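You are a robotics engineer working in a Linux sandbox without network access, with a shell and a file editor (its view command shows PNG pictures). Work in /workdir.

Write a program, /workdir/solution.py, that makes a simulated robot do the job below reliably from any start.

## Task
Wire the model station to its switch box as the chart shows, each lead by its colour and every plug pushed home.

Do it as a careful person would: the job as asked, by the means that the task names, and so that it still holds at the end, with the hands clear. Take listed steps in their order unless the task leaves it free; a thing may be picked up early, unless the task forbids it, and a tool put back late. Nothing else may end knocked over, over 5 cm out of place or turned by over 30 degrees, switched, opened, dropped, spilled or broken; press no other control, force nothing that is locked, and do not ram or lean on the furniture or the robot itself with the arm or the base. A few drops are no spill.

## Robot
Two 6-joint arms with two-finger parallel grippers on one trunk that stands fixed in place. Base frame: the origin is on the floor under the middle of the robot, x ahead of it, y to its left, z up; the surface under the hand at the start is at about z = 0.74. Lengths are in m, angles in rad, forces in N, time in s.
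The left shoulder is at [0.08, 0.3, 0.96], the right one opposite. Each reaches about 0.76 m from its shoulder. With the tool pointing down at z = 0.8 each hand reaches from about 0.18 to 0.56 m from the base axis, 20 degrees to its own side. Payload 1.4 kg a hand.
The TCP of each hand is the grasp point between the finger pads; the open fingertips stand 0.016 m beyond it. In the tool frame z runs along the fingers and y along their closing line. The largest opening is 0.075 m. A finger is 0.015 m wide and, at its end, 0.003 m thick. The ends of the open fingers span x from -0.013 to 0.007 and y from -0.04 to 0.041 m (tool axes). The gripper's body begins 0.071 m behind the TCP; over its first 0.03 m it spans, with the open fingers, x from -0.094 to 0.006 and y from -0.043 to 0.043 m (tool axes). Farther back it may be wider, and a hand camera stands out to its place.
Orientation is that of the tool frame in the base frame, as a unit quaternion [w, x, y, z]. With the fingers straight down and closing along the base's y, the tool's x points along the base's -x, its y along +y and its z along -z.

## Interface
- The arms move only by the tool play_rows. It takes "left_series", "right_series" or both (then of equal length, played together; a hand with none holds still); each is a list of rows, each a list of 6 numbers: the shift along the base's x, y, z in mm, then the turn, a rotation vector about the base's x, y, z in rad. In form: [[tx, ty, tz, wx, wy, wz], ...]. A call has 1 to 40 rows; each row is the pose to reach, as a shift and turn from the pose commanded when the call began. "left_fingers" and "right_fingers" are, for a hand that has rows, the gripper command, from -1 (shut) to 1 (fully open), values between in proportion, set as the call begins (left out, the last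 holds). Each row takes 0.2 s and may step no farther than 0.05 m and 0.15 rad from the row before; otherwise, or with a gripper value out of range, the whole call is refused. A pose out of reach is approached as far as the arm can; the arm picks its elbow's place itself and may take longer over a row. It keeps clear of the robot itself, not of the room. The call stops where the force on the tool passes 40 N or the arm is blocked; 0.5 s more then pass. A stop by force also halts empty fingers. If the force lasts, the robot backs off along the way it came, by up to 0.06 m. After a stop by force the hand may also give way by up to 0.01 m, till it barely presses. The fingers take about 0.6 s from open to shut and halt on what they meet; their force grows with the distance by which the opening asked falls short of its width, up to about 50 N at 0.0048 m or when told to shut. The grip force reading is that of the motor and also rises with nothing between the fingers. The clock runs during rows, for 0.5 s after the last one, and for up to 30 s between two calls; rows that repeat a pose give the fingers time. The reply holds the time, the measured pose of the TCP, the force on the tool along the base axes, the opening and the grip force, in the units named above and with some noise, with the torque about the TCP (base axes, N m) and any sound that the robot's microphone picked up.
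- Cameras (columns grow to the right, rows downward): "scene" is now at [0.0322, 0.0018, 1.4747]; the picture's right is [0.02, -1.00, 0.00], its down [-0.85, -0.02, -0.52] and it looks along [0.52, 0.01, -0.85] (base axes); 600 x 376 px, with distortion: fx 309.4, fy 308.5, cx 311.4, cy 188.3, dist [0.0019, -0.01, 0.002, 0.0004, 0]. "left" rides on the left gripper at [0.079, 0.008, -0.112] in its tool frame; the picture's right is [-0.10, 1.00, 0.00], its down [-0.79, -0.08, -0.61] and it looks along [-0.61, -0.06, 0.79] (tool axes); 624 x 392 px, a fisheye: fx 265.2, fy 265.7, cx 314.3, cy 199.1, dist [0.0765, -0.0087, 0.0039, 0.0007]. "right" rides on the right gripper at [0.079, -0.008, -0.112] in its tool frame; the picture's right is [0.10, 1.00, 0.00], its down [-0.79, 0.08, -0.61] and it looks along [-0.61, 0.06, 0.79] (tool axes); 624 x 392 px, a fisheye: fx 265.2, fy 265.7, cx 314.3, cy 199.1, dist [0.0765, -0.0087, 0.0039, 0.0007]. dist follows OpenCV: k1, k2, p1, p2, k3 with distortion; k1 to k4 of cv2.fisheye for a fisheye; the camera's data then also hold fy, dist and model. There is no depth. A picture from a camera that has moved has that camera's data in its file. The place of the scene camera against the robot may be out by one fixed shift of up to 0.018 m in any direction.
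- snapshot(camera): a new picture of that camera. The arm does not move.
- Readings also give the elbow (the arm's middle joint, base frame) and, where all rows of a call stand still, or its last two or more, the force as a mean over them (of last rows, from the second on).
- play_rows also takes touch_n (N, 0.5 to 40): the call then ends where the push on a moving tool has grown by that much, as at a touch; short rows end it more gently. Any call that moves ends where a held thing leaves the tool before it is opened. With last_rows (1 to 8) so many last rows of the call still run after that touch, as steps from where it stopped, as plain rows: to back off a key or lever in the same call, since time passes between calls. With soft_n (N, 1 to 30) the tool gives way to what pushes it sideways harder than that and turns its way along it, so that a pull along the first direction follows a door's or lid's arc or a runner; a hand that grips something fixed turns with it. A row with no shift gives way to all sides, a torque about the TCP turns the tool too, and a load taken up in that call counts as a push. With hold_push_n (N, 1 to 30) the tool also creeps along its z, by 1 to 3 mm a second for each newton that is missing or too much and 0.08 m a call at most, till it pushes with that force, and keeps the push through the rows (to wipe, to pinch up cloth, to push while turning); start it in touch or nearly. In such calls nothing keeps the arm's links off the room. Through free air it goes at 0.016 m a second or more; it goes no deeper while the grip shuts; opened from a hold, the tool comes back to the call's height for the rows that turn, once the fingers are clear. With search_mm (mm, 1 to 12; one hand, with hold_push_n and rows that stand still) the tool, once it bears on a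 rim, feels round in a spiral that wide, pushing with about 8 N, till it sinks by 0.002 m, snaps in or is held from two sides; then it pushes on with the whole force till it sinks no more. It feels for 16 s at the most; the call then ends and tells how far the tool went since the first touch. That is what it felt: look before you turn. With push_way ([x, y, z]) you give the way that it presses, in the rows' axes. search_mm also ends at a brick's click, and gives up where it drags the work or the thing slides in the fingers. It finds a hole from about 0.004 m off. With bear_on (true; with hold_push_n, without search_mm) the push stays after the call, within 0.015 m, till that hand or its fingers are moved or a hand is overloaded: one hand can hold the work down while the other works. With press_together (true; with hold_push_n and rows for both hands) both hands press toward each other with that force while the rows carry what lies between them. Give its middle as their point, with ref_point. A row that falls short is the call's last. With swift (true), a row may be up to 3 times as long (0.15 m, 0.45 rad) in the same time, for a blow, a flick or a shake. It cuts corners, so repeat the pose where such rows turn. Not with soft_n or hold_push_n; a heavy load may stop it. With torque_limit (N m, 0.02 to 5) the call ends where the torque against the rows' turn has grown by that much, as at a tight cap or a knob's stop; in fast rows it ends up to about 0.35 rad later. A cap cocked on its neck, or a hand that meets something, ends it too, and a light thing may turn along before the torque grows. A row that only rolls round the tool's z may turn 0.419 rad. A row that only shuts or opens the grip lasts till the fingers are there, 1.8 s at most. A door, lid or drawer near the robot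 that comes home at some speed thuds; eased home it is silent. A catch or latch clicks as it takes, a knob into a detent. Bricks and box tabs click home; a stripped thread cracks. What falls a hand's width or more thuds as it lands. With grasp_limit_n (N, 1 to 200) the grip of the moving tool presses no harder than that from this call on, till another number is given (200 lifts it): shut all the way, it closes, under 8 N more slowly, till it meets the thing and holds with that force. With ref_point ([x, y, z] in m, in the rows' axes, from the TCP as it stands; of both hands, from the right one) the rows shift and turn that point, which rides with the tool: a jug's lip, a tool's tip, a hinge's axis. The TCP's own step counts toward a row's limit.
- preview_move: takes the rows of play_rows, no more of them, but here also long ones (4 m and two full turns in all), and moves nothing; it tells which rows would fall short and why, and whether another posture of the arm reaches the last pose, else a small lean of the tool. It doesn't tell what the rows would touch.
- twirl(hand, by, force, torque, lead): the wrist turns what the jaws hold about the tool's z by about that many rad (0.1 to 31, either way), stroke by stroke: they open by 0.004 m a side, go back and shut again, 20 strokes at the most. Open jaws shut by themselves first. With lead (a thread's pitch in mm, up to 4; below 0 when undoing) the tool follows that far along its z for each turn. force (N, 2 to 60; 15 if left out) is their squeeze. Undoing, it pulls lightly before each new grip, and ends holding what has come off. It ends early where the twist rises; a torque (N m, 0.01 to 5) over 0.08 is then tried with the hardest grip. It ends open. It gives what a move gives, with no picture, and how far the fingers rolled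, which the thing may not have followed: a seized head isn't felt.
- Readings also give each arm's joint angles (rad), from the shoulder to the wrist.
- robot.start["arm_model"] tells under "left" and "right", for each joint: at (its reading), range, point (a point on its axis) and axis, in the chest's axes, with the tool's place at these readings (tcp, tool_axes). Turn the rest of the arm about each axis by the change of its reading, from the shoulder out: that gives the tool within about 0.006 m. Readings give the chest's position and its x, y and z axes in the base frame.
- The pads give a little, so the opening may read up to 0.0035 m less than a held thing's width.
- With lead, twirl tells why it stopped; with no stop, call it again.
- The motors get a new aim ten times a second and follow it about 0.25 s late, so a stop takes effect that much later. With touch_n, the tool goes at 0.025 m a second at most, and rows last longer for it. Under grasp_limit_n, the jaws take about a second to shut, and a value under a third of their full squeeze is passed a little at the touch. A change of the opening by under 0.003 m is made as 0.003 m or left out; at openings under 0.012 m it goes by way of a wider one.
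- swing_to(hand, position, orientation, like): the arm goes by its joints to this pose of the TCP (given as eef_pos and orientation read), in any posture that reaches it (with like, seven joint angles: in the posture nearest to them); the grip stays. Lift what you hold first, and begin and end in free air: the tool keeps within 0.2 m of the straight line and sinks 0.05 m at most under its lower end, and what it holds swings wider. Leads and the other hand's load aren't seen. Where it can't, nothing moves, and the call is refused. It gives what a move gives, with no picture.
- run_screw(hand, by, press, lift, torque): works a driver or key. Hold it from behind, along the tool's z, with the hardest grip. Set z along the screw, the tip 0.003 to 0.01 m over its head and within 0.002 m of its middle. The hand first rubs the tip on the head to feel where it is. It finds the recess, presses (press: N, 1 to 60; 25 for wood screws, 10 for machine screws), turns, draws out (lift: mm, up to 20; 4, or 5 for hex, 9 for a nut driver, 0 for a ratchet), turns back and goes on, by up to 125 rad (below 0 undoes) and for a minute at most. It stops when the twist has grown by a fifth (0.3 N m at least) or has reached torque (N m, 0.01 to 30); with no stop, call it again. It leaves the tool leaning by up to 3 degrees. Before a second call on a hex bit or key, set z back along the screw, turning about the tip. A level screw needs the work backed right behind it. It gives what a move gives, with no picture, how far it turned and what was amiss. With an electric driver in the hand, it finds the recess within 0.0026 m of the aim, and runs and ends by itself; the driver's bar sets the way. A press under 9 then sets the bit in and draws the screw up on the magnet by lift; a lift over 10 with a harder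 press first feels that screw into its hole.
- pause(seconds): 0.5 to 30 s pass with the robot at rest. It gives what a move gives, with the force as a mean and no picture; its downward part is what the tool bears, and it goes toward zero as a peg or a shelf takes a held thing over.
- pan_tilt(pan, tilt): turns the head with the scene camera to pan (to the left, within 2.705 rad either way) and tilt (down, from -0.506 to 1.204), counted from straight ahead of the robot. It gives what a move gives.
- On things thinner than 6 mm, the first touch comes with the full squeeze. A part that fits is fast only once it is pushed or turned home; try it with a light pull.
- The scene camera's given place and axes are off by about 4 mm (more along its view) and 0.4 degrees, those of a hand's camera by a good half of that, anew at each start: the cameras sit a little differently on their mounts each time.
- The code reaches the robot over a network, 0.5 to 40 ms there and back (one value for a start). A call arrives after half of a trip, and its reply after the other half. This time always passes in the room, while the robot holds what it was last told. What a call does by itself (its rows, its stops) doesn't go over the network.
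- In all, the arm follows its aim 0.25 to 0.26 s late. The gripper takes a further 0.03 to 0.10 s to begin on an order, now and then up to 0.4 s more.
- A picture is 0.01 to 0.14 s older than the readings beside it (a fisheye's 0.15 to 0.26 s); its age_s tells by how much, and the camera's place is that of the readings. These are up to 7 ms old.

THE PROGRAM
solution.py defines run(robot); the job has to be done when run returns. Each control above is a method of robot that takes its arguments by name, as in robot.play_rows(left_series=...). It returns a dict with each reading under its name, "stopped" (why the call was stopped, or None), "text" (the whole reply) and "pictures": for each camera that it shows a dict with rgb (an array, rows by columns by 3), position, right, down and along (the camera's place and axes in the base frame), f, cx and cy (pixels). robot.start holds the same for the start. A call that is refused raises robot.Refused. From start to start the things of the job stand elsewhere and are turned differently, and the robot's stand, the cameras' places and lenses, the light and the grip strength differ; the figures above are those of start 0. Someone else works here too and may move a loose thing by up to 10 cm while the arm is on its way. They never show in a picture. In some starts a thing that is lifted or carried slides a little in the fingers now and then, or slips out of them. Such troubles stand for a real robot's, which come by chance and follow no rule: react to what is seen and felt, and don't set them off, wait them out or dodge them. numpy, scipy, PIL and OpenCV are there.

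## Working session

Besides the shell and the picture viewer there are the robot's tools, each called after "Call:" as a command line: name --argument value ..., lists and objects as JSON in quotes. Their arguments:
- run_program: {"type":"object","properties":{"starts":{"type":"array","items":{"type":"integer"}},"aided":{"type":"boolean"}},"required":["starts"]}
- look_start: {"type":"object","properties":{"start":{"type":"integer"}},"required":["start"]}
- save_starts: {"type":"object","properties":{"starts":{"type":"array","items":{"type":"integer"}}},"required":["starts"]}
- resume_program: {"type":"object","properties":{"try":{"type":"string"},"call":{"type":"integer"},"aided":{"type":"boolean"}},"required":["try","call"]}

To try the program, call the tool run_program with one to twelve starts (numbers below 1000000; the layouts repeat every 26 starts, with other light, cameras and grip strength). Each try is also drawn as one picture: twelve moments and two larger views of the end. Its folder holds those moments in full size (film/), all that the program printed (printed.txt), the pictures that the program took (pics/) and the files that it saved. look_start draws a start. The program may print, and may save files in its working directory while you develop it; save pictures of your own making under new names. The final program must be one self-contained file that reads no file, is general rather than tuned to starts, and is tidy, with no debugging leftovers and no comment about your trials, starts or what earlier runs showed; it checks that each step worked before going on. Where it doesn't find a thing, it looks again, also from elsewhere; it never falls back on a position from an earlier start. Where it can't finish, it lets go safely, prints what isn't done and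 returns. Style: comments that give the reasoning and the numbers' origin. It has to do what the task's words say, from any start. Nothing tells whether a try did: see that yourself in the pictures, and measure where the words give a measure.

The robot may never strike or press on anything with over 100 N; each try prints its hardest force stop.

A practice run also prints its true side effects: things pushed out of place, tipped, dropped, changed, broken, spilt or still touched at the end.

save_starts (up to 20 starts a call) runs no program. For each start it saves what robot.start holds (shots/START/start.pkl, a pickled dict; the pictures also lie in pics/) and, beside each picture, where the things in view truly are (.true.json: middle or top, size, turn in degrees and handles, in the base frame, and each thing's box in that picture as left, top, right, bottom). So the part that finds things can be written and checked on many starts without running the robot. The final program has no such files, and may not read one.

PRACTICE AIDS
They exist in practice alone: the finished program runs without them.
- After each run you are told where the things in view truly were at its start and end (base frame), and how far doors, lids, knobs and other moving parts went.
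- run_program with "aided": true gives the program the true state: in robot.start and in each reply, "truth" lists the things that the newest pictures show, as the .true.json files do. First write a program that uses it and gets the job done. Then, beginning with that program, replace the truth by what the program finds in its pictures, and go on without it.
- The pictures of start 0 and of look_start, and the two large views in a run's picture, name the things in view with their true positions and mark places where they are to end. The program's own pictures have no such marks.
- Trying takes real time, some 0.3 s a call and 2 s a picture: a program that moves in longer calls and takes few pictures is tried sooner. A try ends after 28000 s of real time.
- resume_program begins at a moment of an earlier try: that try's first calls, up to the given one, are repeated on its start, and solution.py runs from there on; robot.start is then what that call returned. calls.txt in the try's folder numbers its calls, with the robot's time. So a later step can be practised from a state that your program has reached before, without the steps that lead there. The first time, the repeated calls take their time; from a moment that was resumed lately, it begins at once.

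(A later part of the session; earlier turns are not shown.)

```bash
cd /workdir && cat src/b_arm.py
```

```text
# ---------------------------------------------------------------- arms

JOINTS = [0, 1, 3, 4, 5, 6]  # the model's third joint is a dummy
# N m/rad: the slope of the torque reading over the lag behind the command, pressing on a fixed thing.
STIFFNESS = np.array([80.0, 80.0, 80.0, 10.0, 10.0, 10.0])
# rad per N m that the joints bend beyond their motors: what the readings move while a plug stands in its socket.
BENDING = np.array([0.0018, 0.0004, 0.0003, 0.004, 0.004, 0.0])
# Corners of one finger in the tool frame: x, thickness, z (measured in side views).
FINGER = np.array([[0.0065, 0.002, 0.015], [-0.004, 0.002, 0.015], [0.007, 0.007, -0.008],
                   [-0.024, 0.007, -0.008], [0.008, 0.030, -0.058], [-0.068, 0.030, -0.058]])
# Points all over its side, so close that no corner of the rig can poke between them.
SKIN = np.vstack([np.linspace(np.linspace(*FINGER[k:k + 2], 7), np.linspace(*FINGER[k + 2:k + 4], 7), rows)
                  for k, rows in ((0, 2), (2, 7))]).reshape(-1, 3)
# The gripper's body, and last the hand's camera and its bracket, which count as balls of 30 mm radius.
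HAND = np.array([[x, y, z] for x in np.linspace(-0.094, 0.006, 6) for y in (-0.043, 0, 0.043) for z in (-0.071, -0.11)]
                + [[0.079, 0, -0.112], [0.04, 0, -0.12]])


class Setback(Exception):
    """A step did not work; the job goes on by looking again."""


class Chain:
    """Kinematics of one arm."""

    def __init__(self, model, chest):
        self.at = np.array(model["at"])[JOINTS]
        self.low, self.high = np.array(model["range"])[JOINTS].T
        self.points = np.array(model["point"])[JOINTS] + chest
        self.axes = unit(np.array(model["axis"])[JOINTS])
        self.tcp = np.array(model["tcp"]) + chest
        self.tool = squared_up(model["tool_axes"])
        self.hand = np.linalg.norm(self.tcp - self.points[3])  # from the wrist to the TCP

    def frames(self, q):
        """The tool's place and axes, and a point on and the direction of each joint's axis."""
        R, t, points, axes = np.eye(3), np.zeros(3), [], []
        for point, axis, angle in zip(self.points, self.axes, q - self.at):
            points.append(R @ point + t)
            axes.append(R @ axis)
            R = R @ rotm(axis * angle)
            t = points[-1] - R @ point
        return R @ self.tcp + t, R @ self.tool, np.array(points), np.array(axes)

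    def pose(self, q):
        return self.frames(q)[:2]

    def jacobian(self, q, at):
        _, _, points, axes = self.frames(q)
        return np.vstack([np.cross(axes, at - points).T, axes.T])

    def weight_torques(self, q):
        """Gravity's torque on each joint, for a rough guess of the links' masses (kg)."""
        p, R, points, axes = self.frames(q)
        links = [(1.0, points[1:3].mean(0)), (0.9, points[2:4].mean(0)), (0.4, points[3:5].mean(0)),
                 (0.4, points[5]), (0.7, p - 0.12 * R[:, 2])]
        torques = np.zeros(6)
        for n, (mass, middle) in enumerate(links, 2):
            torques[:n] += (np.cross(middle - points[:n], -9.8 * mass * UP) * axes[:n]).sum(1)
        return torques

    def solve(self, p, R, q=None):
        """Joint angles for a tool pose, elbow up, whatever the joints' limits; None if out of reach."""
        if np.linalg.norm(p - self.hand * R[:, 2] - self.points[0]) > 0.6:  # far beyond upper arm and forearm
            return None
        if q is None:
            swing = np.arctan2(*(p - self.hand * R[:, 2] - self.points[0])[1::-1])
            roll = wrap(np.arctan2(-R[0, 1], R[1, 1]) - swing)
            q = np.array([swing * self.axes[0, 2], 0.6, 1.4, 0.6, 1.57, -roll * self.axes[0, 2]])
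        for _ in range(25):
            at, turned, points, axes = self.frames(q)
            miss = np.r_[p - at, 0.2 * rotv(R @ turned.T)]  # 0.2 m, the hand's length, weighs turn against shift
            if np.abs(miss).max() < 3e-5:
                return q
            J = np.vstack([np.cross(axes, at - points).T, 0.2 * axes.T])
            step = np.linalg.solve(J.T @ J + 2e-5 * np.eye(6), J.T @ miss)
            q = q + step * min(1.0, 0.5 / np.abs(step).max())
            q[2] = max(q[2], 0.05)
        return None

    def room(self, q):
        """rad left to the nearest joint limit. An elbow is stretched out at 0.3 rad, and gains little reach before."""
        return min((q - self.low).min(), (self.high - q).min(), (q[2] - 0.3) / 2.5)


class Arm:
    """Moves one arm in terms of where its hand truly is."""

    # Unknowns per arm and their spread: joint zeros (rad), sag (rad per N m), camera mount (m, rad).
    MEAN = np.r_[np.zeros(6), 0, 0.002, 0, 0.009, 0.006, 0, np.zeros(6)]
    SPREAD = np.r_[[0.03] * 6, 1e-5, 0.002, 0.002, 0.01, 0.01, 0.01, [0.0025] * 3, [0.004] * 3]

    def __init__(self, robot, side):
        self.robot, self.side = robot, side
        self.sign = 1 if side == "left" else -1
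        self.chain = Chain(robot.start["arm_model"][side], np.array(robot.start["chest position"]))
        self.errors = self.MEAN.copy()
        self.rest = (np.zeros(3), np.eye(3))  # what the newest picture showed beyond the model
        self.read(robot.start)
        self.command = self.q.copy()
        self.lead = np.zeros(6)  # by which the command makes up for friction
        self.bend = np.zeros(6)  # of the joints under the present push
        self.sounds, self.shut, self.still = "", False, True
        self.adrift = False  # after a stop, the pose from which the robot counts its rows is only roughly known

    def read(self, reply):
        R = Rotation.from_quat(np.roll(reply[self.side + "_orientation"], -1)).as_matrix()
        # The pose reads finer than the joint angles do.
        rough = np.array(reply[self.side + "_joint angles"])[JOINTS]
        fine = self.chain.solve(np.array(reply[self.side + "_eef_pos"]), R, rough)
        self.q = rough if fine is None else fine
        self.gap = reply[self.side + "_finger_gap"]
        self.force = np.array(reply[self.side + "_force"])
        self.reply = reply

    def offsets(self, q):
        return self.errors[:6] + self.errors[6:12] * self.chain.weight_torques(q)

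    def pose(self, q=None):
        q = self.q - self.bend if q is None else q
        p, R = self.chain.pose(q + self.offsets(q))
        shift, turn = self.rest
        return turn @ p + shift, turn @ R

    def angles(self, p, R, near=None):
        """Motor angles that truly bring the tool to this pose, or None."""
        shift, turn = self.rest
        q = self.chain.solve(turn.T @ (p - shift), turn.T @ R, near)
        return None if q is None else q - self.offsets(q - self.errors[:6])

    def hull(self, pose, gap):
        """Points on the hand, the fingers' first, and how far it reaches around each."""
        p, R = pose
        points = np.vstack(self.fingers(pose, gap, SKIN) + [HAND @ R.T + p])
        return points, np.r_[np.zeros(len(points) - 2), 0.03, 0.03]

    def spare(self, q, gap=0.028):
        """How far the hand stays off the robot's own body, both truly and by the readings, which the robot goes by.

        The plate and the shoulders on it are as large as preview_move takes them to be.
        """
        points, radii = map(np.concatenate, zip(self.hull(self.chain.pose(q), gap), self.hull(self.pose(q), gap)))
        x, y, z = points.T
        plate = np.linalg.norm(np.maximum([x - 0.16, np.abs(y) - 0.425, z - 0.848], 0), axis=0)
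        shoulder = np.linalg.norm(np.maximum([np.hypot(x - 0.06, np.abs(y) - 0.3) - 0.06, z - 1.0], 0), axis=0)
        return (np.minimum(plate, shoulder) - radii).min()

    def room(self, p, R, gap=0.028):
        """rad left to the joints' limits, with 0.1 m of room to the robot's body counted as one; -1 out of reach."""
        q = self.angles(p, R)
        return -1.0 if q is None else min(self.chain.room(q), self.spare(q, gap) / 0.1)

    def torques(self, q, force, at):
        """What the joints must give for the hand to exert just this force at a point."""
        return self.chain.jacobian(q, at)[:3].T @ force

    def play(self, commands, opening=None, step=0.04, hold=1, **options):
        """Runs the joints through these commands, step m a row at most. False if the robot stopped it."""
        path, last = [], self.command
        for q in commands:
            n = 1
            while True:
                qs = [last + (q - last) * k / n for k in range(n + 1)]
                poses = [self.chain.pose(x) for x in qs]
                # 0.13 rad leaves a margin to the 0.15 rad that a row may turn.
                excess = max(max(np.linalg.norm(b[0] - a[0]) / step, np.linalg.norm(rotv(b[1] @ a[1].T)) / 0.13)
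                             for a, b in zip(poses, poses[1:]))
                if excess <= 1:
                    break
                n = int(np.ceil(n * excess))
            path += list(zip(qs[1:], poses[1:]))
            last = q
        path += path[-1:] * hold
        self.still = hold >= 2
        if opening is not None:
            self.shut = opening == 0
            options[self.side + "_fingers"] = float(np.clip(2 * opening / 0.075 - 1, -1, 1))
        while path:
            p0, R0 = self.chain.pose(self.command)
            # Rotation vectors stay unambiguous while a call turns by well under half a turn.
            count = next((k for k, (_, (_, R)) in enumerate(path[:40]) if np.trace(R @ R0.T) < -0.5), 40)
            rows = [np.r_[1000 * (p - p0), rotv(R @ R0.T)].round(5).tolist() for _, (p, R) in path[:count]]
            self.read(self.robot.play_rows(**{self.side + "_series": rows}, **options))
            self.sounds += "".join(self.reply["text"].partition("heard")[2].splitlines()[:1])
            TRACE(self, path[len(rows) - 1][0])
            done = len(rows)
            if self.reply["stopped"] or "out of reach" in self.reply["text"]:
                self.adrift = True
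                # A row that the robot reaches only with a small lean of the tool ends the call, but counts as played.
                short = re.search(r"\(row (\d+):.*short by ([\d.]+) m and ([\d.]+) rad", self.reply["text"])
                if self.reply["stopped"] or not short or float(short[2]) > 0.003 or float(short[3]) > 0.1:
                    self.command, self.bend = self.q.copy(), np.zeros(6)
                    return False
                done = int(short[1])
            self.command, path = path[done - 1][0], path[done:]
        return True

    def swing(self, p, R):
        """The one move that takes a whole pose and not a shift, after which the command is known again."""
        q, like = self.near(p, R), np.zeros(7)
        like[JOINTS] = q
        p, R = self.chain.pose(q)
        self.read(self.robot.swing_to(hand=self.side, position=p.tolist(), like=like.tolist(),
                                      orientation=np.roll(Rotation.from_matrix(R).as_quat(), 1).tolist()))
        self.adrift = bool(self.reply["stopped"])
        self.command = self.q.copy() if self.adrift else q

    def move(self, commands, **options):
        """A move through free air, which nothing should stop or hold back."""
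        self.bend = np.zeros(6)
        if not self.play(commands, **options):
            raise Setback("the arm was stopped")
        self.lead = np.clip(0.7 * (self.command - self.q), -0.02, 0.02)

    def lag(self):
        return np.linalg.norm(self.chain.pose(self.command)[0] - self.chain.pose(self.q)[0])

    def grip(self, opening):
        for _ in range(2):  # a stop by force halts the fingers too
            if self.play([self.command], opening=opening, hold=5):  # 1.2 s: the fingers may begin 0.5 s late
                break

    def path(self, poses):
        """Commands that lead through tool poses on straight lines."""
        p0, q, commands = self.pose()[0], self.q, []
        for p, R in poses:
            end = self.angles(p, R)
            if end is None:
                raise Setback("out of reach")
            start, n = q, int(np.ceil(max(np.linalg.norm(p - p0) / 0.04, np.abs(end - q).max() / 0.4)))
            for k in np.arange(1, n) / n:
                # The turn follows the joints, so that the wrist goes round the way it can.
                between = start + (end - start) * k
                q = self.angles(p0 + (p - p0) * k, self.pose(between)[1], between)
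                commands.append(between if q is None or self.chain.room(q) < 0 else q)
            commands.append(end)
            q, p0 = end, p
        return commands

    def go(self, poses, **options):
        self.move(self.path(poses), **options)

    def near(self, p, R):
        q = self.angles(p, R, self.q)
        if q is None:
            raise Setback("out of reach")
        return q

    def step(self, p, R):
        """A small move. Friction stops the joints short, so the command learns to lead by most of what is missed."""
        goal, lead = self.near(p, R), self.lead
        self.move([goal + lead], step=0.012)
        self.lead = np.clip(lead + 0.7 * (goal - self.q), -0.02, 0.02)

    def settle(self, p, R, within=0.0008):
        for _ in range(5):
            self.step(p, R)
            if np.linalg.norm(self.pose()[0] - p) < within:
                break

    def press(self, poses, force, at, step=0.008):
        """Exerts a force, acting at the tool's point at, in poses that are already in touch.

        Commanding the tool deeper would fold the soft wrist; each joint is given just its own share instead.
        """
        commands = []
        for p, R in poses:
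            q = self.near(p, R)
            torques = self.torques(q, force, p + R @ at)
            self.bend = BENDING * torques
            commands.append(q + self.lead + torques / STIFFNESS + self.bend)
        return self.play(commands, step=step, hold=2)

    def strength(self, q, way, at):
        """The hardest push in N, up to 30. An arm counts as blocked once it lags by 0.2 m, or its wrist by 0.5 rad."""
        give = self.torques(q, way, at) * (1 / STIFFNESS + BENDING)
        here = self.chain.pose(q)[0]
        return next((force for force in range(30, 0, -1)
                     if self.chain.room(q + force * give) > 0.03 and np.abs(force * give).max() < 0.42
                     and np.linalg.norm(self.chain.pose(q + force * give)[0] - here) < 0.17), 0)

    def fingers(self, pose=None, gap=None, shape=FINGER):
        """Points on the inner and outer sides of both fingers, in the base frame."""
        p, R = pose or self.pose()
        half = (self.gap if gap is None else gap) / 2
        points = np.vstack([shape * [1, 0, 1], shape]) + [0, half, 0]
        return [(points * [1, s, 1]) @ R.T + p for s in (1, -1)]

    def place(self, view):
        """Puts a picture's camera where the model of the arm's errors says it is."""
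        p0, R0 = self.chain.pose(self.q)
        p, R = self.pose()
        view.p = p + R @ (R0.T @ (view.given_p - p0) + self.errors[12:15])
        view.R = R @ rotm(self.errors[15:]) @ R0.T @ view.given_R

    def pin(self, view):
        """The reverse: takes the hand to be where a tracked picture says."""
        p, R = view.p, view.R
        self.rest = (np.zeros(3), np.eye(3))
        self.place(view)
        turn = R @ view.R.T
        self.rest = (p - turn @ view.p, turn)
        view.p, view.R = p, R

    def sensitivity(self, view):
        """Shift and turn of the camera for a change in each unknown."""
        J = self.chain.jacobian(self.q + self.offsets(self.q), view.p)
        return np.hstack([J, J * self.chain.weight_torques(self.q), np.kron(np.eye(2), self.pose()[1])])

    def snapshot(self):
        if not self.still:  # the arm trails by 0.26 s, and a picture is up to 0.26 s older than the readings
            self.play([self.command], hold=2)
        view = View(self.robot.snapshot(camera=self.side)["pictures"][self.side])
        self.place(view)
        for finger in self.fingers():
            view.cover(finger, 2)
        # The gripper's body fills the middle of the picture's bottom.
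        rows, cols = view.free.shape
        view.free[int(0.74 * rows):, int(0.2 * cols):int(0.8 * cols)] = 0
        return view
```

```bash
cd /workdir && cat > solution.py <<'EOF'
def run(robot):
    print(robot.start["text"])
    for thing in robot.start.get("truth", []):
        print(thing)
EOF
```

```text
(no output)
```

Call:
resume_program --try "051_start262" --call 238

```text
start 262: the program ran to its end; ended at 335 s after 0 calls; force stops 1, the hardest at 40 N; side effects: halt purple lead b is still touched; picture: runs/053_start262/film.png
truly, at the start (base frame, m): red lead middle [0.337, 0.412, 0.743]; red plug middle [0.302, 0.327, 0.746], turned 164.0 degrees; red plug middle [0.342, 0.32, 0.746], turned -4.0 degrees; yellow lead middle [0.438, 0.495, 0.743]; yellow plug middle [0.39, 0.417, 0.746], turned -14.0 degrees; yellow plug middle [0.427, 0.404, 0.746], turned 149.0 degrees; green lead middle [0.458, 0.414, 0.743]; green plug middle [0.421, 0.328, 0.746], turned 171.0 degrees; green plug middle [0.46, 0.325, 0.746], turned 171.0 degrees; blue lead middle [0.615, 0.492, 0.743]; blue plug middle [0.605, 0.4, 0.746], turned 10.0 degrees; blue plug middle [0.644, 0.404, 0.746], turned 34.0 degrees; orange lead middle [0.408, -0.193, 0.743]; orange plug middle [0.366, -0.111, 0.746], turned 22.0 degrees; orange plug middle [0.405, -0.101, 0.746], turned 24.0 degrees; black lead middle [0.473, -0.207, 0.743]
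truly, at the end (base frame, m): red lead middle [0.337, 0.412, 0.743]; red plug middle [0.302, 0.327, 0.746], turned 164.0 degrees; red plug middle [0.342, 0.32, 0.746], turned -4.0 degrees; yellow lead middle [0.438, 0.495, 0.743]; yellow plug middle [0.39, 0.417, 0.746], turned -14.0 degrees; yellow plug middle [0.427, 0.404, 0.746], turned 149.0 degrees; green lead middle [0.458, 0.414, 0.743]; green plug middle [0.421, 0.328, 0.746], turned 171.0 degrees; green plug middle [0.46, 0.325, 0.746], turned 171.0 degrees; blue lead middle [0.615, 0.492, 0.743]; blue plug middle [0.605, 0.4, 0.746], turned 10.0 degrees; blue plug middle [0.644, 0.404, 0.746], turned 34.0 degrees; orange lead middle [0.407, -0.242, 0.743]; orange plug middle [0.373, -0.157, 0.746], turned 8.0 degrees; orange plug middle [0.42, -0.148, 0.746], turned 12.0 degrees; black lead middle [0.481, -0.227, 0.743]
time_s: 335.1
left_eef_pos: [0.2736, 0.4539, 1.0005]
left_orientation: [0.004, 0.019, 1.0, 0.013]
left_force: [-0.9, 0.0, 0.1]
left_ft_torque: [0.01, -0.01, 0.03]
left_finger_gap: 0.0749
left_grip_force: 0.0
left_joint angles: [-0.524, 0.086, 0.0, 1.655, 1.382, 1.59, -0.56]
left_elbow: [0.0971, 0.3213, 1.2228]
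right_eef_pos: [0.5099, -0.0231, 0.8121]
right_orientation: [0.3, -0.006, 0.954, -0.008]
right_force: [-4.0, -0.8, 1.9]
right_ft_torque: [0.81, -1.25, 0.49]
right_finger_gap: 0.0112
right_grip_force: 57.1
right_joint angles: [0.621, 0.822, 0.0, 1.401, 0.407, 1.92, 0.517]
right_elbow: [0.234, -0.1761, 1.14]
right joints allow a turn about the tool's z of: [1.571, -2.618]
chest position: [-0.0002, 0.0, 0.9599]
chest axes: [[1.0, 0.0, 0.0003], [0.0, 1.0, 0.0001], [-0.0003, -0.0001, 1.0]]
head pan, tilt: [0.002, 0.998]
heard: snap
stops so far: 1, the hardest at 40 N
stopped in row 17 (right hand): the force on the tool passed its limit at 40 N (the readings are from after the stop); the commanded pose is now the measured one
```

```bash
cd /workdir && cp final_v16.py solution.py
```

```text
(no output)
```

```bash
cd /workdir && for s in 249 251 253 254 255 256 257 258 259 260 261; do echo "== $s $(tail -1 runs/051_start$s/calls.txt)"; uniq -c runs/051_start$s/printed.txt; done
```

```text
== 249 1605 2392.9 s play_rows
     13 black plug in switch box socket 6: no free plug in sight
      1 black plug in switch box socket 6: the pin does not find the hole
      1 black plug in switch box socket 6: a finger has landed on something
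      1 All plugs are home.
== 251 1302 1795.2 s play_rows
      6 yellow plug in station socket SIGNAL: the cord is caught
      2 yellow plug in station socket SIGNAL: out of reach
      1 All plugs are home.
== 253 1252 1754.2 s play_rows
      1 black plug in station socket STATION: the pin does not find the hole
      1 black plug in station socket STATION: the plug has slid in the fingers
      1 All plugs are home.
== 254 991 1356.8 s play_rows
      1 blue plug in switch box socket 4: the plug has slid in the fingers
      1 All plugs are home.
== 255 984 1330.5 s play_rows
      1 All plugs are home.
== 256 826 1095.9 s play_rows
      1 All plugs are home.
== 257 969 1365.7 s play_rows
      1 purple plug in switch box socket 7: the fingers do not hold the plug by its body (0.0 m)
      1 purple plug in switch box socket 7: the plug is not where it was
      1 All plugs are home.
== 258 887 1193.3 s play_rows
      1 All plugs are home.
== 259 903 1218.9 s play_rows
      1 All plugs are home.
== 260 915 1234.8 s play_rows
      1 blue plug in switch box socket 4: the plug has slid in the fingers
      1 All plugs are home.
== 261 920 1233.1 s play_rows
      1 All plugs are home.
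```

```bash
cd /workdir && sed -n 253,540p src/e_job.py
```

```text
                        + sum(max(min(0.008, arm.spare(goal, gap)) - arm.spare(q, gap), 0) for q in commands))
                if lack < 0.001:
                    return commands
                routes.append((lack + 0.01 * (height + ahead), commands))
        return min(routes, key=lambda route: route[0])[1]

    def travel(self, arm, p, R, opening=None):
        for other in self.arms:
            if other is not arm or arm.adrift:
                self.park(other)
        self.parked.discard(arm)
        arm.move(self.route(arm, p, R, 0.09, [arm.pose()[0]], opening or 0), hold=2, opening=opening)

    def tow(self, grip, colour, commands):
        """Moves with a plug, a few centimetres at a time, so that a slip or a snag is noticed at once."""
        arm = grip.arm
        trail = [arm.command] * 2
        for command in commands:
            arm.move([command], hold=0, step=0.03)
            self.lost_at[colour] = arm.pose()[0]
            self.check_grip(grip)
            # Free, the hand rests up to 12 mm off its command; 22 mm is a pull of about 8 N.
            if arm.lag() > 0.022 + 0.01 * arm.adrift:
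                arm.move(trail[:-3:-1], step=0.02)
                raise Setback("the cord is caught")
            trail.append(command)

    def carry(self, grip, colour, p, R, over):
        arm, anchor = grip.arm, self.anchor(colour)
        via = [arm.pose()[0]]
        if anchor is not None and np.linalg.norm(anchor - via[0]) > CORD - 0.06:
            via[0] = via[0] + 0.03 * unit(anchor - via[0])  # a stretched cord leaves no length for rising
        start, end = self.rig.box.local(via[0]), self.rig.box.local(p)
        if start[0] > -0.04 and abs(start[1]) > 0.17 and abs(end[1]) < abs(start[1]) - 0.05 and end[0] < 0:
            via.append(self.rig.box.world([-0.09, start[1], 0.05]))  # keeps what trails off the box's corner
        if anchor is not None and end[2] > 0.05:
            # A cord's slack stays on the side from which its plug comes to the station.
            y = self.rig.box.local(anchor)[1]
            if self.outward(colour, via[0]) < 0.03:
                via.append(self.rig.box.world([-0.03, y + 0.15 * OUTWARD[colour], 0.05]))
            if abs(y) > 0.1:  # the two outermost can come in low, so that a twisted cord does not flip over
                via, over = via + [self.rig.box.world([0.04, y + 0.17 * OUTWARD[colour], 0.05])], 0.075
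        self.tow(grip, colour, self.route(arm, p, R, over, via))

    # ------------------------------------------------------------ seeing

    def note_tint(self, arm, view):
        tint = table_colour(view, self.rig, self.sun)
        if tint is not None:
            self.tints[arm].append(tint)
        return tint

    def look(self, arm, learn=True):
        view = arm.snapshot()
        view.tracked = self.rig.track(arm, view, learn=learn)  # DEV: self.rig.track(arm, view, learn=learn)
        tint, usual = self.note_tint(arm, view), np.median(self.tints[arm], 0)
        # The table's hue varies by a few percent with the view. Beyond that, something else was taken for it, as is
        # apt to happen where all of the table in sight lies in the sun.
        odd = tint is None or np.ptp(np.log(tint / usual)) > (0.06 if self.sun else 0.15)
        view.tint = usual if odd else tint  # DEV
        sort_colours(view, usual if odd else tint, self.sun)
        SEEN(self, arm, view)
        return view

    def calibrate(self):
        """Finds the rig with the head, then shows it to each hand's camera from several sides."""
        self.rig = Rig(self.arms)
        for arm in self.arms:
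            arm.go([(np.array([0.27, 0.45 * arm.sign, 1.0]), tool_axes(0, 0))], opening=0.028)
            self.parked.add(arm)
        for pan, tilt in ((0, 1.0), (0, 0.85), (0.25, 1.0), (-0.25, 1.0)):
            self.robot.pan_tilt(pan=pan, tilt=tilt)
            pose, score = self.rig.locate(View(self.robot.snapshot(camera="scene")["pictures"]["scene"]))
            NOTE("rig", pose, score)
            if score > 0.45:  # 0.8 in even light, 0.6 when bleached by the sun or half hidden
                break
        else:
            raise Setback("the station is not in sight")
        self.rig.set(pose)
        # Places against the box and the hand's heading and tilt; the first ones show both rows of sockets whole.
        stands = [(-0.02, 0.02, 0.15, 0, 33), (-0.04, 0.10, 0.12, -15, 33), (-0.05, 0.0, 0.09, 0, 35),
                  (0.02, 0.08, 0.10, 10, 33), (0.02, 0.17, 0.13, -45, 25), (-0.06, 0.2, 0.11, -50, 15)]
        sun_shares = []
        for arm in self.arms:
            good = 0
            for k, (x, y, z, yaw, tilt) in enumerate(stands * 3):
                p, R = self.rig.box.world([x, y * arm.sign, z]), tool_axes(rad(yaw * arm.sign), rad(tilt))
                if good < len(stands) and arm.room(p, R) > 0.05:
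                    self.travel(arm, p, R)
                    view = arm.snapshot()
                    # In even light 20 or more of the 22 sketched marks fit; hard shadows may leave only 13.
                    if self.rig.track(arm, view) if good else self.rig.lock(arm, view, 17 if k < len(stands) else 12):
                        good += 1
                        self.rig.gather(view)
                        sun_shares.append(sun_share(view, self.rig))
                        self.sun = bool(np.median(sun_shares) > 0.1)
                        self.note_tint(arm, view)
                    NOTE("cal", arm.side, good, self.sun, getattr(view, "fit", None))
            if good < 3 or not self.tints[arm]:
                raise Setback(f"the {arm.side} camera does not find the sockets")
        self.rig.learn()

    def in_sight(self, view, points, steepness, distance):
        rays = view.p - points
        length = np.linalg.norm(rays, axis=-1)
        return ((rays[..., 2] > np.sin(rad(steepness)) * length) & (length < distance) & view.sees(points)
                & ~self.rig.hides(view, points))

    def spot(self, view, colours, around, size):
        """Brings the list of free plugs up to date from a picture of the table around a point."""
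        cell = 0.002
        points = level_lattice(np.r_[around[:2] - size / 2, LYING], cell, *[int(size / cell)] * 2)
        # Flatter than 25 degrees or farther than 0.4 m, a plug is too few pixels to judge.
        useful = self.in_sight(view, points, 25, 0.4)

        def judged(plug):
            """Seen well enough to trust what lies beside it, or that it is gone."""
            off = np.abs(plug.middle - around)[:2].max()
            ends = plug.at(np.array([0.004, -BODY - 0.004]))
            return off < 0.03 or off < size / 2 - 0.02 and self.in_sight(view, ends, 48, 0.35).all()

        for colour in colours:
            plugs = []
            for plug in spot_plugs(view, colour, points, useful):
                # A plug in a socket looks like one that lies behind it on the table.
                plugged = any(plug.axis @ home.axis > 0.97
                              and np.linalg.norm(np.cross(plug.middle - view.p, unit(home.middle - view.p))) < 0.014
                              for home in (self.home(colour, 0), self.home(colour, 1)))
                on_rig = self.rig.hides(view, plug.at(np.linspace(-BODY, 0, 3))).any()
                if not plugged and not on_rig and self.within_cord(colour, plug.middle, 0.06):
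                    plug.crowding = {(part, margin): crowding(view, colour, plug, part, margin)
                                     for part in PARTS for margin in (WIDE, NARROW)}
                    plug.seen = self.handled if judged(plug) else -1
                    plugs.append(plug)
            NOTE("spot", colour, [(plug.middle, round(np.degrees(plug.yaw)), round(plug.score, 2), plug.seen, round(plug.crowding["body", WIDE], 1)) for plug in plugs])
            old = [plug for plug in self.loose[colour] if not judged(plug)]
            self.loose[colour] = []
            for plug in sorted(plugs + old, key=lambda plug: (plug.seen < self.handled, plug in old, -plug.score)):
                if all(np.linalg.norm(plug.middle - other.middle) > 0.011 + 0.008 * (plug.seen != other.seen)
                       for other in self.loose[colour]):
                    self.loose[colour].append(plug)
            del self.loose[colour][3:]

    def overlook(self, spot, turn=0):
        """A picture from above a point with the nearer hand, whose heading can be turned to see round a cord."""
        arms = sorted(self.arms, key=lambda arm: -arm.sign * spot[1] - 0.1 * (arm not in self.parked))
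        for tilt in rad([0, 12, 25, 38]):
            for arm in arms:
                for yaw in rad((np.array([-20, 10, -50]) - turn) * arm.sign):
                    R = tool_axes(yaw, tilt)
                    # The part of the picture that the fingers leave free lies about 15 degrees ahead of the tool.
                    p = spot - 0.24 * heading(yaw, tilt + rad(15 - 90)) - R @ [0.079, 0, -0.112]
                    if arm.room(p, R, 0.075) > 0.08 and self.clearance(arm, p, R, 0.075) > 0.02:
                        self.travel(arm, p, R, opening=0.075)
                        return self.look(arm)
        return None

    def survey(self, spot, turn=0):
        """Notes the free plugs and the bare table around a point."""
        view = self.overlook(np.r_[spot[:2], LYING], turn)
        if view:
            seen = self.in_sight(view, self.ground, 35, 0.4)
            for colour, litter in self.litter.items():
                others = view.clutter * (cv2.dilate(view.maps[colour], np.ones((5, 5))) < 0.5)
                litter[seen] = view.sample(cv2.dilate(others, np.ones((3, 3))), self.ground[seen])
            self.spot(view, [colour for colour in WIRING if self.open_ends(colour)], spot, 0.5)

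    def search(self, colour=None, turn=0):
        """Goes over the table: all of it, or from where a lead was lost until it is found."""
        spots = [self.rig.box.world([x, y, 0]) for x, y in
                 [(-0.12, -0.2), (-0.1, -0.33), (0.03, -0.3), (0.17, -0.32), (0.07, -0.1), (-0.11, 0.0), (0.07, 0.1),
                  (0.17, 0.32), (0.03, 0.3), (-0.1, 0.33), (-0.12, 0.2)]]
        if colour:
            near = self.lost_at.get(colour, self.home(colour, 0).nose)
            spots = [near] + sorted((spot for spot in spots if self.within_cord(colour, spot, 0.12)),
                                    key=lambda spot: np.linalg.norm(spot - near))
        for spot in spots:
            self.attempt(self.survey, spot, turn)
            if colour and self.found(colour):
                break

    def standing_out(self, view, colour, end):
        """How far a plug stands out of its socket in a picture; None if it does not show there."""
        home = self.home(colour, end)
        if not view or not view.sees(home.at(-np.linspace(0, BODY + CONE, 5))).all():
            return None
        outs = np.arange(0, PIN, 0.0005)
        scores = np.array([plug_score(view, colour, home.at(-out), home.axis) for out in outs])
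        best = np.argmax(scores - 20 * outs)  # where cords hide the ends, a slight edge does not speak against home
        NOTE("inspect", colour, end, np.array([outs[best] * 1000, 2]), scores[best], view.tracked)
        return outs[best] if scores[best] > 0.3 else None

    def came_along(self, view, colour):
        """Another loose lead that shows over the box, or None. A cord right across its top covers 150 square mm."""
        top = self.rig.box.world(level_lattice([0.004, -0.15, self.rig.box.height], 0.001, 38, 300))
        return next((other for other in HUES if other != colour and self.open_ends(other) and self.cleared[other] < 3
                     and np.sum((view.sample(view.maps[other], top) > 0.7) & view.sees(top)) > 150), None)

    def shows_empty(self, view, place):
        """Whether a socket's bare ring and hole show in a picture."""
        face = (self.rig.box_front, self.rig.front)[place[1]]
        return bool(view) and any(np.linalg.norm(owner.world(mark) - self.home(*place).nose) < 0.002
                                  for owner, mark, _ in face.matches(view, 0.003))

    # ------------------------------------------------------------ planning

    def choose_grip(self, plug, place, limit=40):
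        """The cost of the cheapest grip that an arm can take, for a place or for none, and the grip."""
        options = []
        for arm in self.arms:
            for tilt, tilt_cost in TILTS.items():
                if place and (arm, tilt, place) not in self.serves:
                    held = Grip(arm, rad(tilt), direct=True).held()
                    self.serves[arm, tilt, place] = Socket(arm, held, self.home(*place), 1).usable
                for part, margin in plug.crowding or [("body", WIDE)]:
                    cost = (tilt_cost + plug.crowding.get((part, margin), 0) + 0.7 * (margin == NARROW)
                            + PARTS[part][2] + (part != "body") * tilt / 20 - 0.3 * (arm.sign * plug.nose[1] > 0))
                    for back in (0, 180):
                        direct = self.serves.get((arm, tilt, place), False) and part == "body" and not back
                        extra = RELAY * (not direct)
                        for failed in self.failed_at(plug):  # the more a grip is like one that failed, the worse
                            extra += 1 + (part == failed.part) * (1 + 2 * (direct == failed.direct))
                        if direct or tilt in (35, 15, 0):
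                            options += [(cost + extra + (lean / 12) ** 2 + (skew / 22) ** 2 * WIDE / margin,
                                         arm, (tilt, lean, skew + back), part, margin, direct)
                                        for lean in (0, 10, -10, 20, -20, 30, -30) for skew in range(-60, 61, 10)]
        best, rooms = (99, None), {}
        for cost, arm, angles, part, margin, direct in sorted(options, key=lambda option: option[0]):
            if cost >= min(limit, best[0]):
                break
            key = (arm, angles, part)
            if rooms.get(key, 1) > 0.07:
                grip = Grip(arm, *wrap(rad(angles)), part, margin, direct)
                p, R = grip.pose(plug)
                if key not in rooms:
                    rooms[key] = min(arm.room(p, R), arm.room(p + 0.03 * UP, R) + 0.03)
                gap = self.clearance(arm, p, R, grip.opening) if rooms[key] > 0.07 else 0
                # What only just fits may no longer do so when the plug is seen from close by.
                cost += 1.0 * (rooms[key] < 0.13) + 1.5 * (gap < 0.008)
                if gap > 0.003 and cost < best[0]:
                    best = (cost, grip)
        return best

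    def before_socket(self, colour, plug):
        """Whether a plug lies where its twin and the cord would cover it once that is in the box."""
        x, y, _ = self.rig.box.local(plug.middle) - self.rig.box.local(self.home(colour, 0).nose)
        return -0.16 < x < 0 and abs(y) < 0.07

    def under_loop(self, colour, plug, margin=0.0):
        """Whether a plug lies where this lead will hang: a loop of 0.27 m bulges 0.11 m to one side."""
        x, y, _ = self.rig.box.local(plug.middle)
        middle = np.mean([self.rig.box.local(self.home(colour, end).nose)[1] for end in (0, 1)])
        return abs(x) < 0.085 + margin and abs(y - middle) < 0.11 + margin

    def wrong_end(self, colour, plug):
        """A cord keeps the U that it lies in: whether that would bend inward with this plug in the box."""
        return any(plug.axis @ twin.axis > 0 and (twin.score > SURE or np.linalg.norm(twin.middle - plug.middle) < 0.06)
                   and np.cross(plug.axis + twin.axis, twin.middle - plug.middle)[2] * OUTWARD[colour] < 0
                   for twin in self.free_plugs(colour))

    def awkward(self, colour, plug):
        """Whether the twin would be left hard to take if this plug were simply drawn to the box."""
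        twin = next((other for other in self.free_plugs(colour) if other is not plug and other.score > SURE), None)
        if twin is None:
            return self.anchor(colour) is None
        # The black lead runs inward to the station; left as it lay, its loop would flip over onto the empty sockets.
        # Within 0.3 m of the robot, a tilted hand has no room for its camera.
        return (colour == "black" or self.wrong_end(colour, plug) or plug.axis @ twin.axis < 0.7 or twin.middle[0] < 0.3
                or self.before_socket(colour, twin) or self.bed_cost((colour, 1), self.dragged(colour, twin), 0.03) > 3)

    def dragged(self, colour, plug):
        """Where a plug is drawn to when its twin goes into the box."""
        anchor = self.home(colour, 0).at(-BODY - CONE) * [1, 1, 0] + LYING * UP
        away = plug.nose - anchor
        return plug if np.linalg.norm(away) < CORD - 0.02 else Plug(anchor + (CORD - 0.01) * unit(away), away)

    def waits_for(self, place):
        """The other leads that are to be wired before this place."""
        return {colour for colour, end in ORDER[:ORDER.index(place)] if end and self.open_ends(colour)} - {place[0]}

    def littered(self, colour, plug, behind, room):
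        """The share of the table that other leads cover, around a plug and as far behind it."""
        line = plug.at(np.arange(-BODY - behind, room + 0.001, 0.006))
        area = line[:, None] + np.arange(-room, room + 0.001, 0.004)[:, None] * heading(plug.yaw + np.pi / 2)
        return View.pick(self.litter[colour], (area - self.ground[0, 0])[..., :2] / 0.003).mean()

    def bed_cost(self, place, plug, room):
        """What speaks against a plug's lying here: what else lies within room (m), loops to come, and failures."""
```

```bash
cd /workdir && sed -n 540,816p src/e_job.py
```

```text
        """What speaks against a plug's lying here: what else lies within room (m), loops to come, and failures."""
        colour, end = place
        return (30 * self.littered(colour, plug, room, room) + len(self.failed_at(plug, 0.04))
                + 10 * any(self.under_loop(other, plug) for other in self.waits_for(place))
                + 2 * end * (self.outward(colour, plug.middle) < 0.05))

    def best_bed(self, place, options, feasible):
        """The cheapest feasible of (cost, plug) options, with the grip that it allows counted in; or None."""
        best, least, tried = None, np.inf, 0
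        for cost, plug in sorted(options, key=lambda option: option[0]):
            if cost > least or tried > 60:
                break
            if feasible(plug):
                tried += 1
                cost += min(self.choose_grip(plug, place, 2.5)[0] + 0.3, RELAY + 1)
                if cost < least:
                    best, least = plug, cost
        NOTE("bed", place, best and (best.middle, np.degrees(best.yaw)), least)
        return best

    def plan(self, colour, plug, direct=True):
        """The cost of taking this plug for the lead's next socket, or just to move it, and the grip."""
        place = (colour, self.open_ends(colour)[0]) if direct else None
        key = (place, len(self.failures))
        if key not in plug.plans:
            plug.plans[key] = self.choose_grip(plug, place)
        cost, grip = plug.plans[key]
        if direct:
            cost += 1.5 * self.awkward(colour, plug)
            cost += (RELAY + 1) * (colour in FLIPPING and self.wrong_end(colour, plug))
        return cost + 12 * max(0.7 - plug.score, 0), grip

    # ------------------------------------------------------------ handling

    def close_in(self, colour, planned, grip):
        """Brings the open hand down to just above a plug and finds it exactly, from two heights."""
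        arm = grip.arm
        p, R = grip.pose(planned)
        height = next(h for h in (0.09, 0.07, 0.05, 0.03) if h < 0.04 or arm.room(p + h * UP, R) > 0.02)
        self.travel(arm, p + height * UP, R, opening=max(grip.opening, 0.028))
        first = self.look(arm)
        plug = fit_either_way(first, colour, planned, (0.006, 0.005, 1e-4, 0.1, 1e-3), (0.03, 0.03, 1e-4, 0.5, 1e-3),
                              bias=0.1)
        NOTE("hover", plug.middle, plug.axis, plug.score)
        if plug.score > 0.3 and plug.axis @ planned.axis > 0.9:
            p, R = grip.pose(plug)
            arm.go([(p + 0.024 * UP, R)], hold=2, step=0.025, opening=grip.opening)
            plug = fit_plug([first, self.look(arm)], colour, plug, (0.004, 0.001, 0.004, 0.04, 0.15),
                            (0.03, 0.02, 0.008, 0.3, 0.25))
            # A plug rests on the table; if it seems to lie higher, the fit and the hand's height share the blame.
            error = (plug.middle[2] - TABLE - rest_height(plug.pitch)) * UP
            NOTE("plug", plug.middle, np.degrees([plug.yaw, plug.pitch]), error[2] * 1000, plug.score, self.truth(colour))
            if plug.score > 0.45:
                arm.rest = (arm.rest[0] - error / 2, arm.rest[1])
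                if abs(plug.pitch) > rad(9):  # three times what the fit errs by
                    return plug.moved(-error, np.eye(3))
                return lying(plug.middle, plug.yaw)
        self.spot(first, [colour], planned.middle, 0.28)  # someone may have moved it by 0.1 m
        raise Setback("the plug is not where it was")

    def pick(self, colour, planned, grip):
        """Takes a plug off the table and returns its pose in the tool frame."""
        arm = grip.arm
        self.lost_at[colour] = planned.middle
        self.loose[colour].remove(planned)
        plug = self.close_in(colour, planned, grip)
        for follow in (1, 0.5, 0):
            p, R = grip.pose(plug, follow)
            if min(arm.room(p, R), arm.room(p + 0.025 * UP, R)) > 0.02 and self.clearance(arm, p, R, grip.opening) > 0:
                break
        else:
            raise Setback("the plug lies out of this grip's reach")
        self.handled += 1
        for height in (0.02, 0.017, 0.014, 0.009, 0.004, 0):
            arm.step(p + height * UP, R)
            if height < 0.01 and arm.pose()[0][2] > p[2] + height + 0.008:
                break
        else:
            arm.press([(p, R)], -3 * UP, PAD)
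        NOTE("down", (arm.pose()[0] - p) * 1000, arm.force)
        if arm.pose()[0][2] > p[2] + 0.006:
            raise Setback("a finger has landed on something")
        if plug.at(grip.along)[2] > LYING + 0.002:
            arm.settle(p + (plug.at(grip.along)[2] - LYING) * UP, R, 0.0012)
        arm.grip(0)
        self.check_grip(grip)
        p, R = arm.pose()
        # The pads turn the plug square to themselves.
        level = unit(np.cross(R[:, 1], UP))
        level *= np.sign(level @ plug.axis)
        axis = unit(R.T @ (level + np.tan(plug.pitch) * UP) * [1, 0, 1])
        held = Plug(R.T @ (plug.at(grip.along) - p) * [1, 0, 1] - axis * grip.along, axis)
        # Drawn backward first, the pin does not lift a cord that lies over it. Near the robot, a nod makes the room.
        lifts = [[(p + 0.004 * UP - 0.012 * level, R @ rotm([0, nod / 2, 0])),
                  (p + 0.025 * UP - 0.022 * level, R @ rotm([0, nod, 0]))]
                 for nod in (0, 0.25, 0.5) if grip.part != "pin"]
        lifts = (lift for lift in lifts
                 if all(arm.room(*pose) > 0.05 and self.clearance(arm, *pose, arm.gap) > 0.006 for pose in lift))
        arm.go(next(lifts, [(p + 0.025 * UP, R)]), step=0.012)
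        self.check_grip(grip)
        NOTE("held", held.nose, held.axis, arm.gap)
        return held

    def draw_out(self, grip, colour, twin):
        """Draws a lead from under a cord that lies across it, which would else be thrown over or lifted along."""
        arm, R = grip.arm, grip.arm.pose()[1]
        if self.littered(colour, twin, 0.13, 0.02) > 0.03:
            for p in self.over_table(twin.at(np.array([-0.26, -0.22, -0.18])) + 0.08 * UP):
                outward = abs(twin.nose[1]) + 0.1 < abs(p[1]) < 0.58
                if outward and arm.room(p, R) > 0.07 and self.clearance(arm, p, R) > 0.02:
                    return self.tow(grip, colour, self.route(arm, p, R, 0.06, [arm.pose()[0]]))

    def hoist(self, grip, colour, twin, end, end_axes):
        """Hangs a lead from the held plug, which untwists it, and lays its other end where it can be taken well.

        The hand then sinks to the pose end, before the box. The twin comes down on its pin and tips over toward it.
        It ends with its middle 39 mm from that spot, and with 0.7 of the heading that points away from the socket.
        """
        arm, home = grip.arm, self.home(colour, 0)

        def above(spot, higher=0.0):
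            """With the hand 0.34 m high, the twin's pin hangs 15 mm above the table and 45 mm behind it."""
            p = spot + [-0.045 if grip.reversed else 0.045, 0, 0.34 - RADIUS + higher]
            return next(((p, R) for R in (tool_axes(0, rad(35)), tool_axes(0, rad(55))) if arm.room(p, R) > 0.03), None)

        def footing(plug):
            return plug.middle + 0.039 * heading(plug.yaw / 0.7)

        options = []
        for x in np.arange(-0.1, 0.17, 0.02):
            for y in np.arange(-0.38, 0.39, 0.02):
                middle = self.rig.box.world([x, y, 0])
                plug = lying(middle, 0.7 * np.arctan2(*(middle - home.at(-0.08))[1::-1]))
                ends = plug.at(np.array([PIN, -BODY - CONE]))
                span = np.linalg.norm(ends[1] - home.at(-BODY - CONE))
                if 0.1 < span < CORD - 0.045 and self.rig.distance(ends).min() > 0.035:
                    cost = self.bed_cost((colour, 1), plug, 0.036) + 2 * np.linalg.norm(middle - twin.middle)
                    options.append((cost, plug))
        bed = self.best_bed((colour, 1), options, lambda plug: above(footing(plug)))
        if bed is None:
            return twin
        self.draw_out(grip, colour, twin)
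        top, R = above(footing(bed))
        # The twin goes round the box's end, and high enough to pass over the loops that hang there.
        corner = np.array([footing(bed)[0], max(twin.middle[1], footing(bed)[1], key=abs), LYING])
        spots = [*np.linspace(twin.middle, corner, 5), footing(bed)]
        poses = list(filter(None, (above(spot, 0.05) or above(spot, 0.025) or above(spot) for spot in spots)))
        self.tow(grip, colour, arm.path(poses[:1]))
        arm.go(poses[1:] + [(top, R)], step=0.02, hold=6)
        turn = rotv(end_axes @ R.T)
        # Straight down at first, so that the pin has a footing before the cord draws sideways.
        poses = [(top + (end - top) * [across, across, down], rotm(across * turn) @ R)
                 for across, down in ((0, 0.16), (0.25, 0.26), (0.5, 0.42), (0.75, 0.65), (1, 1))]
        arm.go([pose for pose in poses if arm.room(*pose) > 0.02], step=0.015)
        self.lost_at[colour] = bed.middle
        self.check_grip(grip)
        return bed

    @staticmethod
    def check_grip(grip):
        # In the soft pads the 12 mm body reads 10.8 mm, and more with a cord beside it. The bare cord reads nothing,
        # so only the next look tells whether it came along.
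        if not {"body": 0.0097, "pin": 0.001}.get(grip.part, -1) < grip.arm.gap < 0.0122:
            raise Setback(f"the fingers do not hold the plug by its {grip.part} ({grip.arm.gap} m)")

    def let_go(self, arm):
        """Opens the fingers a little and lifts them off, straight up where the arm can."""
        if arm.shut:
            arm.grip(max(0.022, arm.gap + 0.008))
        p, R = arm.pose()
        ways = [p + rise * UP - (0.04 - rise) * R[:, 2] for rise in (0.04, 0.02, 0)]
        # At full reach only the way to the shoulder is left, and at the robot's body only the way ahead.
        ways += [p + 0.03 * UP + 0.04 * way for way in (unit(arm.chain.points[0] - p), heading(0.0))
                 if self.clearance(arm, p + 0.015 * UP + 0.02 * way, R) > 0.005]
        # A nod frees a wrist that is at its stop.
        poses = [(way, R @ rotm([0, nod, 0])) for nod in (0, 0.15, -0.15) for way in ways]
        arm.go([max(poses, key=lambda pose: min(arm.room(*pose, arm.gap), 0.02))], step=0.02)

    def lay_down(self, grip, colour, origin, twins, wanted):
        """Lays the held plug on bare table, clear of the wanted lead's loop and where a good grip can be taken."""
        arm, place = grip.arm, (colour, self.open_ends(colour)[0])
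        target, here = self.home(*place), arm.pose()[0]
        upright = Grip(arm, grip.tilt, 0, np.pi * grip.reversed, grip.part, direct=grip.direct)
        now = np.arctan2(-arm.pose()[1][0, 1], arm.pose()[1][1, 1]) - upright.skew  # the plug's present heading
        beds = [lying(self.rig.box.world([x, y, 0]), yaw) for x in np.arange(-0.1, 0.17, 0.02)
                for y in np.arange(-0.42, 0.43, 0.03) for yaw in rad(np.arange(-120, 121, 30))]
        # Drawn straight back, a lead keeps its shape.
        beds += [lying(origin.at(-back), origin.yaw) for back in np.arange(0.035, 0.11, 0.01)]
        options = []
        for plug in beds:
            if (self.rig.distance(plug.at(np.arange(-0.048, 0.025, 0.012))).min() > 0.02
                    and self.rig.box.local(plug.middle)[0] > -0.11
                    and self.within_cord(colour, plug.at(-BODY - CONE), -0.05)):
                cost = (self.bed_cost(place, plug, 0.024) + 3 * np.linalg.norm(plug.nose - here)
                        + 5 * any(np.linalg.norm(twin.middle - plug.middle) < 0.033 for twin in twins)
                        + 3 * self.before_socket(colour, plug))
                if wanted != colour:
                    cost += 10 * self.under_loop(wanted, plug, 0.015) + abs(wrap(plug.yaw - now))
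                else:
                    cost += 3 * np.linalg.norm(plug.nose - target.nose) + 0.4 * abs(plug.yaw)
                options.append((cost, plug))

        def feasible(plug):
            p, R = upright.pose(plug)
            return min(arm.room(p, R), arm.room(p + 0.06 * UP, R)) > 0.07 and self.clearance(arm, p, R) > 0.01

        plug = self.best_bed(place, options, feasible)
        if plug is None:
            raise Setback("no place to lay the plug down")
        p, R = upright.pose(plug)
        self.carry(grip, colour, p + 0.022 * UP, R, 0.06)
        self.look(arm)
        for height in (0.014, 0.008, 0.004, 0.0015):
            arm.step(p + height * UP, R)
        self.let_go(arm)
        self.lost_at[colour] = plug.middle

    def withdraw(self, arm):
        """After a setback: lowers what the hand holds as far as there is room, lets go and gets clear."""
        p, R = arm.pose()
        if arm.shut:
            for drop in np.arange(p[2] - TABLE - 0.022, 0, -0.01):
                low = self.over_table(p) - drop * UP
                if all(arm.room(at, R) > 0 and self.clearance(arm, at, R) > 0.006 for at in (low, (p + low) / 2)):
                    arm.play(arm.path([(low, R)]), step=0.015)
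                    break
        if arm.shut or p[2] < TABLE + 0.08 or arm.spare(arm.q, arm.gap) < 0:
            self.let_go(arm)

    def feel_plug(self, colour, socket, aside):
        """Learns where the held plug's pin truly is, by a touch on the face beside the socket and a picture."""
        arm, target = socket.arm, socket.target
        for depth in (-0.012, -0.008, -0.003, 0.002):
            arm.step(*socket.pose(depth, aside))
        socket.press(5, 0.002, aside, 0)
        NOTE("touch", socket.tip() * 1000, arm.force)
        rest = arm.rest
        view = self.look(arm, learn=False)
        p, R = arm.pose()
        # The picture gives the nose's direction; the touch puts it one pin's length before the face.
        guess = socket.held.moved(p, R)
        ray = R @ ((guess.nose - view.p) @ R * [1, 0, 1])
        guess.nose += ray * ((target.at(-PIN) - guess.nose) @ target.axis) / (ray @ target.axis)
        held, arm.rest = find_held(view, colour, guess).seen_from(p, R), rest
        NOTE("nose", socket.held.nose, held.nose, round(np.degrees(held.pitch - socket.held.pitch)), view.tracked, self.truth(colour))
        HELD(self, arm, view, colour, held, "touch")
        # Held only by the very edge of its body, a plug tips over when it is pushed.
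        ahead = np.cross(FINGER[3] - FINGER[1], held.at(-BODY) - FINGER[1])[1] > 0  # of the fingers' sloping fronts
        if ahead or (held.nose - socket.held.nose) @ held.axis > 0.007:
            raise Setback("the plug has slid in the fingers")
        socket.update(held)
        face = socket.tip()[0]
        arm.go([socket.pose(-0.01, aside)], step=0.008)
        return face

    def find_hole(self, grip, socket, face):
        """Pokes where the hole most likely is, ruling out each place where the pin meets the face."""
        arm = socket.arm
        places = np.stack(np.meshgrid(*[np.arange(-0.007, 0.0071, 0.0005)] * 2), -1)
        # The pin is placed to about 1.3 mm, now and then worse, and less well in height.
        belief = sum(share * np.exp(-((places / spread) ** 2).sum(-1) / 2)
                     for share, spread in ((1, [0.0011, 0.0015]), (0.15, [0.002, 0.005])))
        for poke in range(14):
            aim = places.reshape(-1, 2)[cv2.GaussianBlur(belief, (0, 0), 2).argmax()]
            for depth in (-0.008, -0.0065, -0.005):
                arm.step(*socket.pose(depth, *aim))
            self.check_grip(grip)
            if not poke:
                self.look(arm)
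            for depth in (-0.004, -0.0028, -0.0016, -0.0004):
                arm.step(*socket.pose(depth, *aim))
            lead, landed = arm.lead, socket.tip()
            arm.step(*socket.pose(0.0015, *aim))
            arm.lead = lead
            socket.press(5, 0.002, *aim)
            first = socket.tip()  # DEV
            if socket.tip()[0] > face + 0.001:
```

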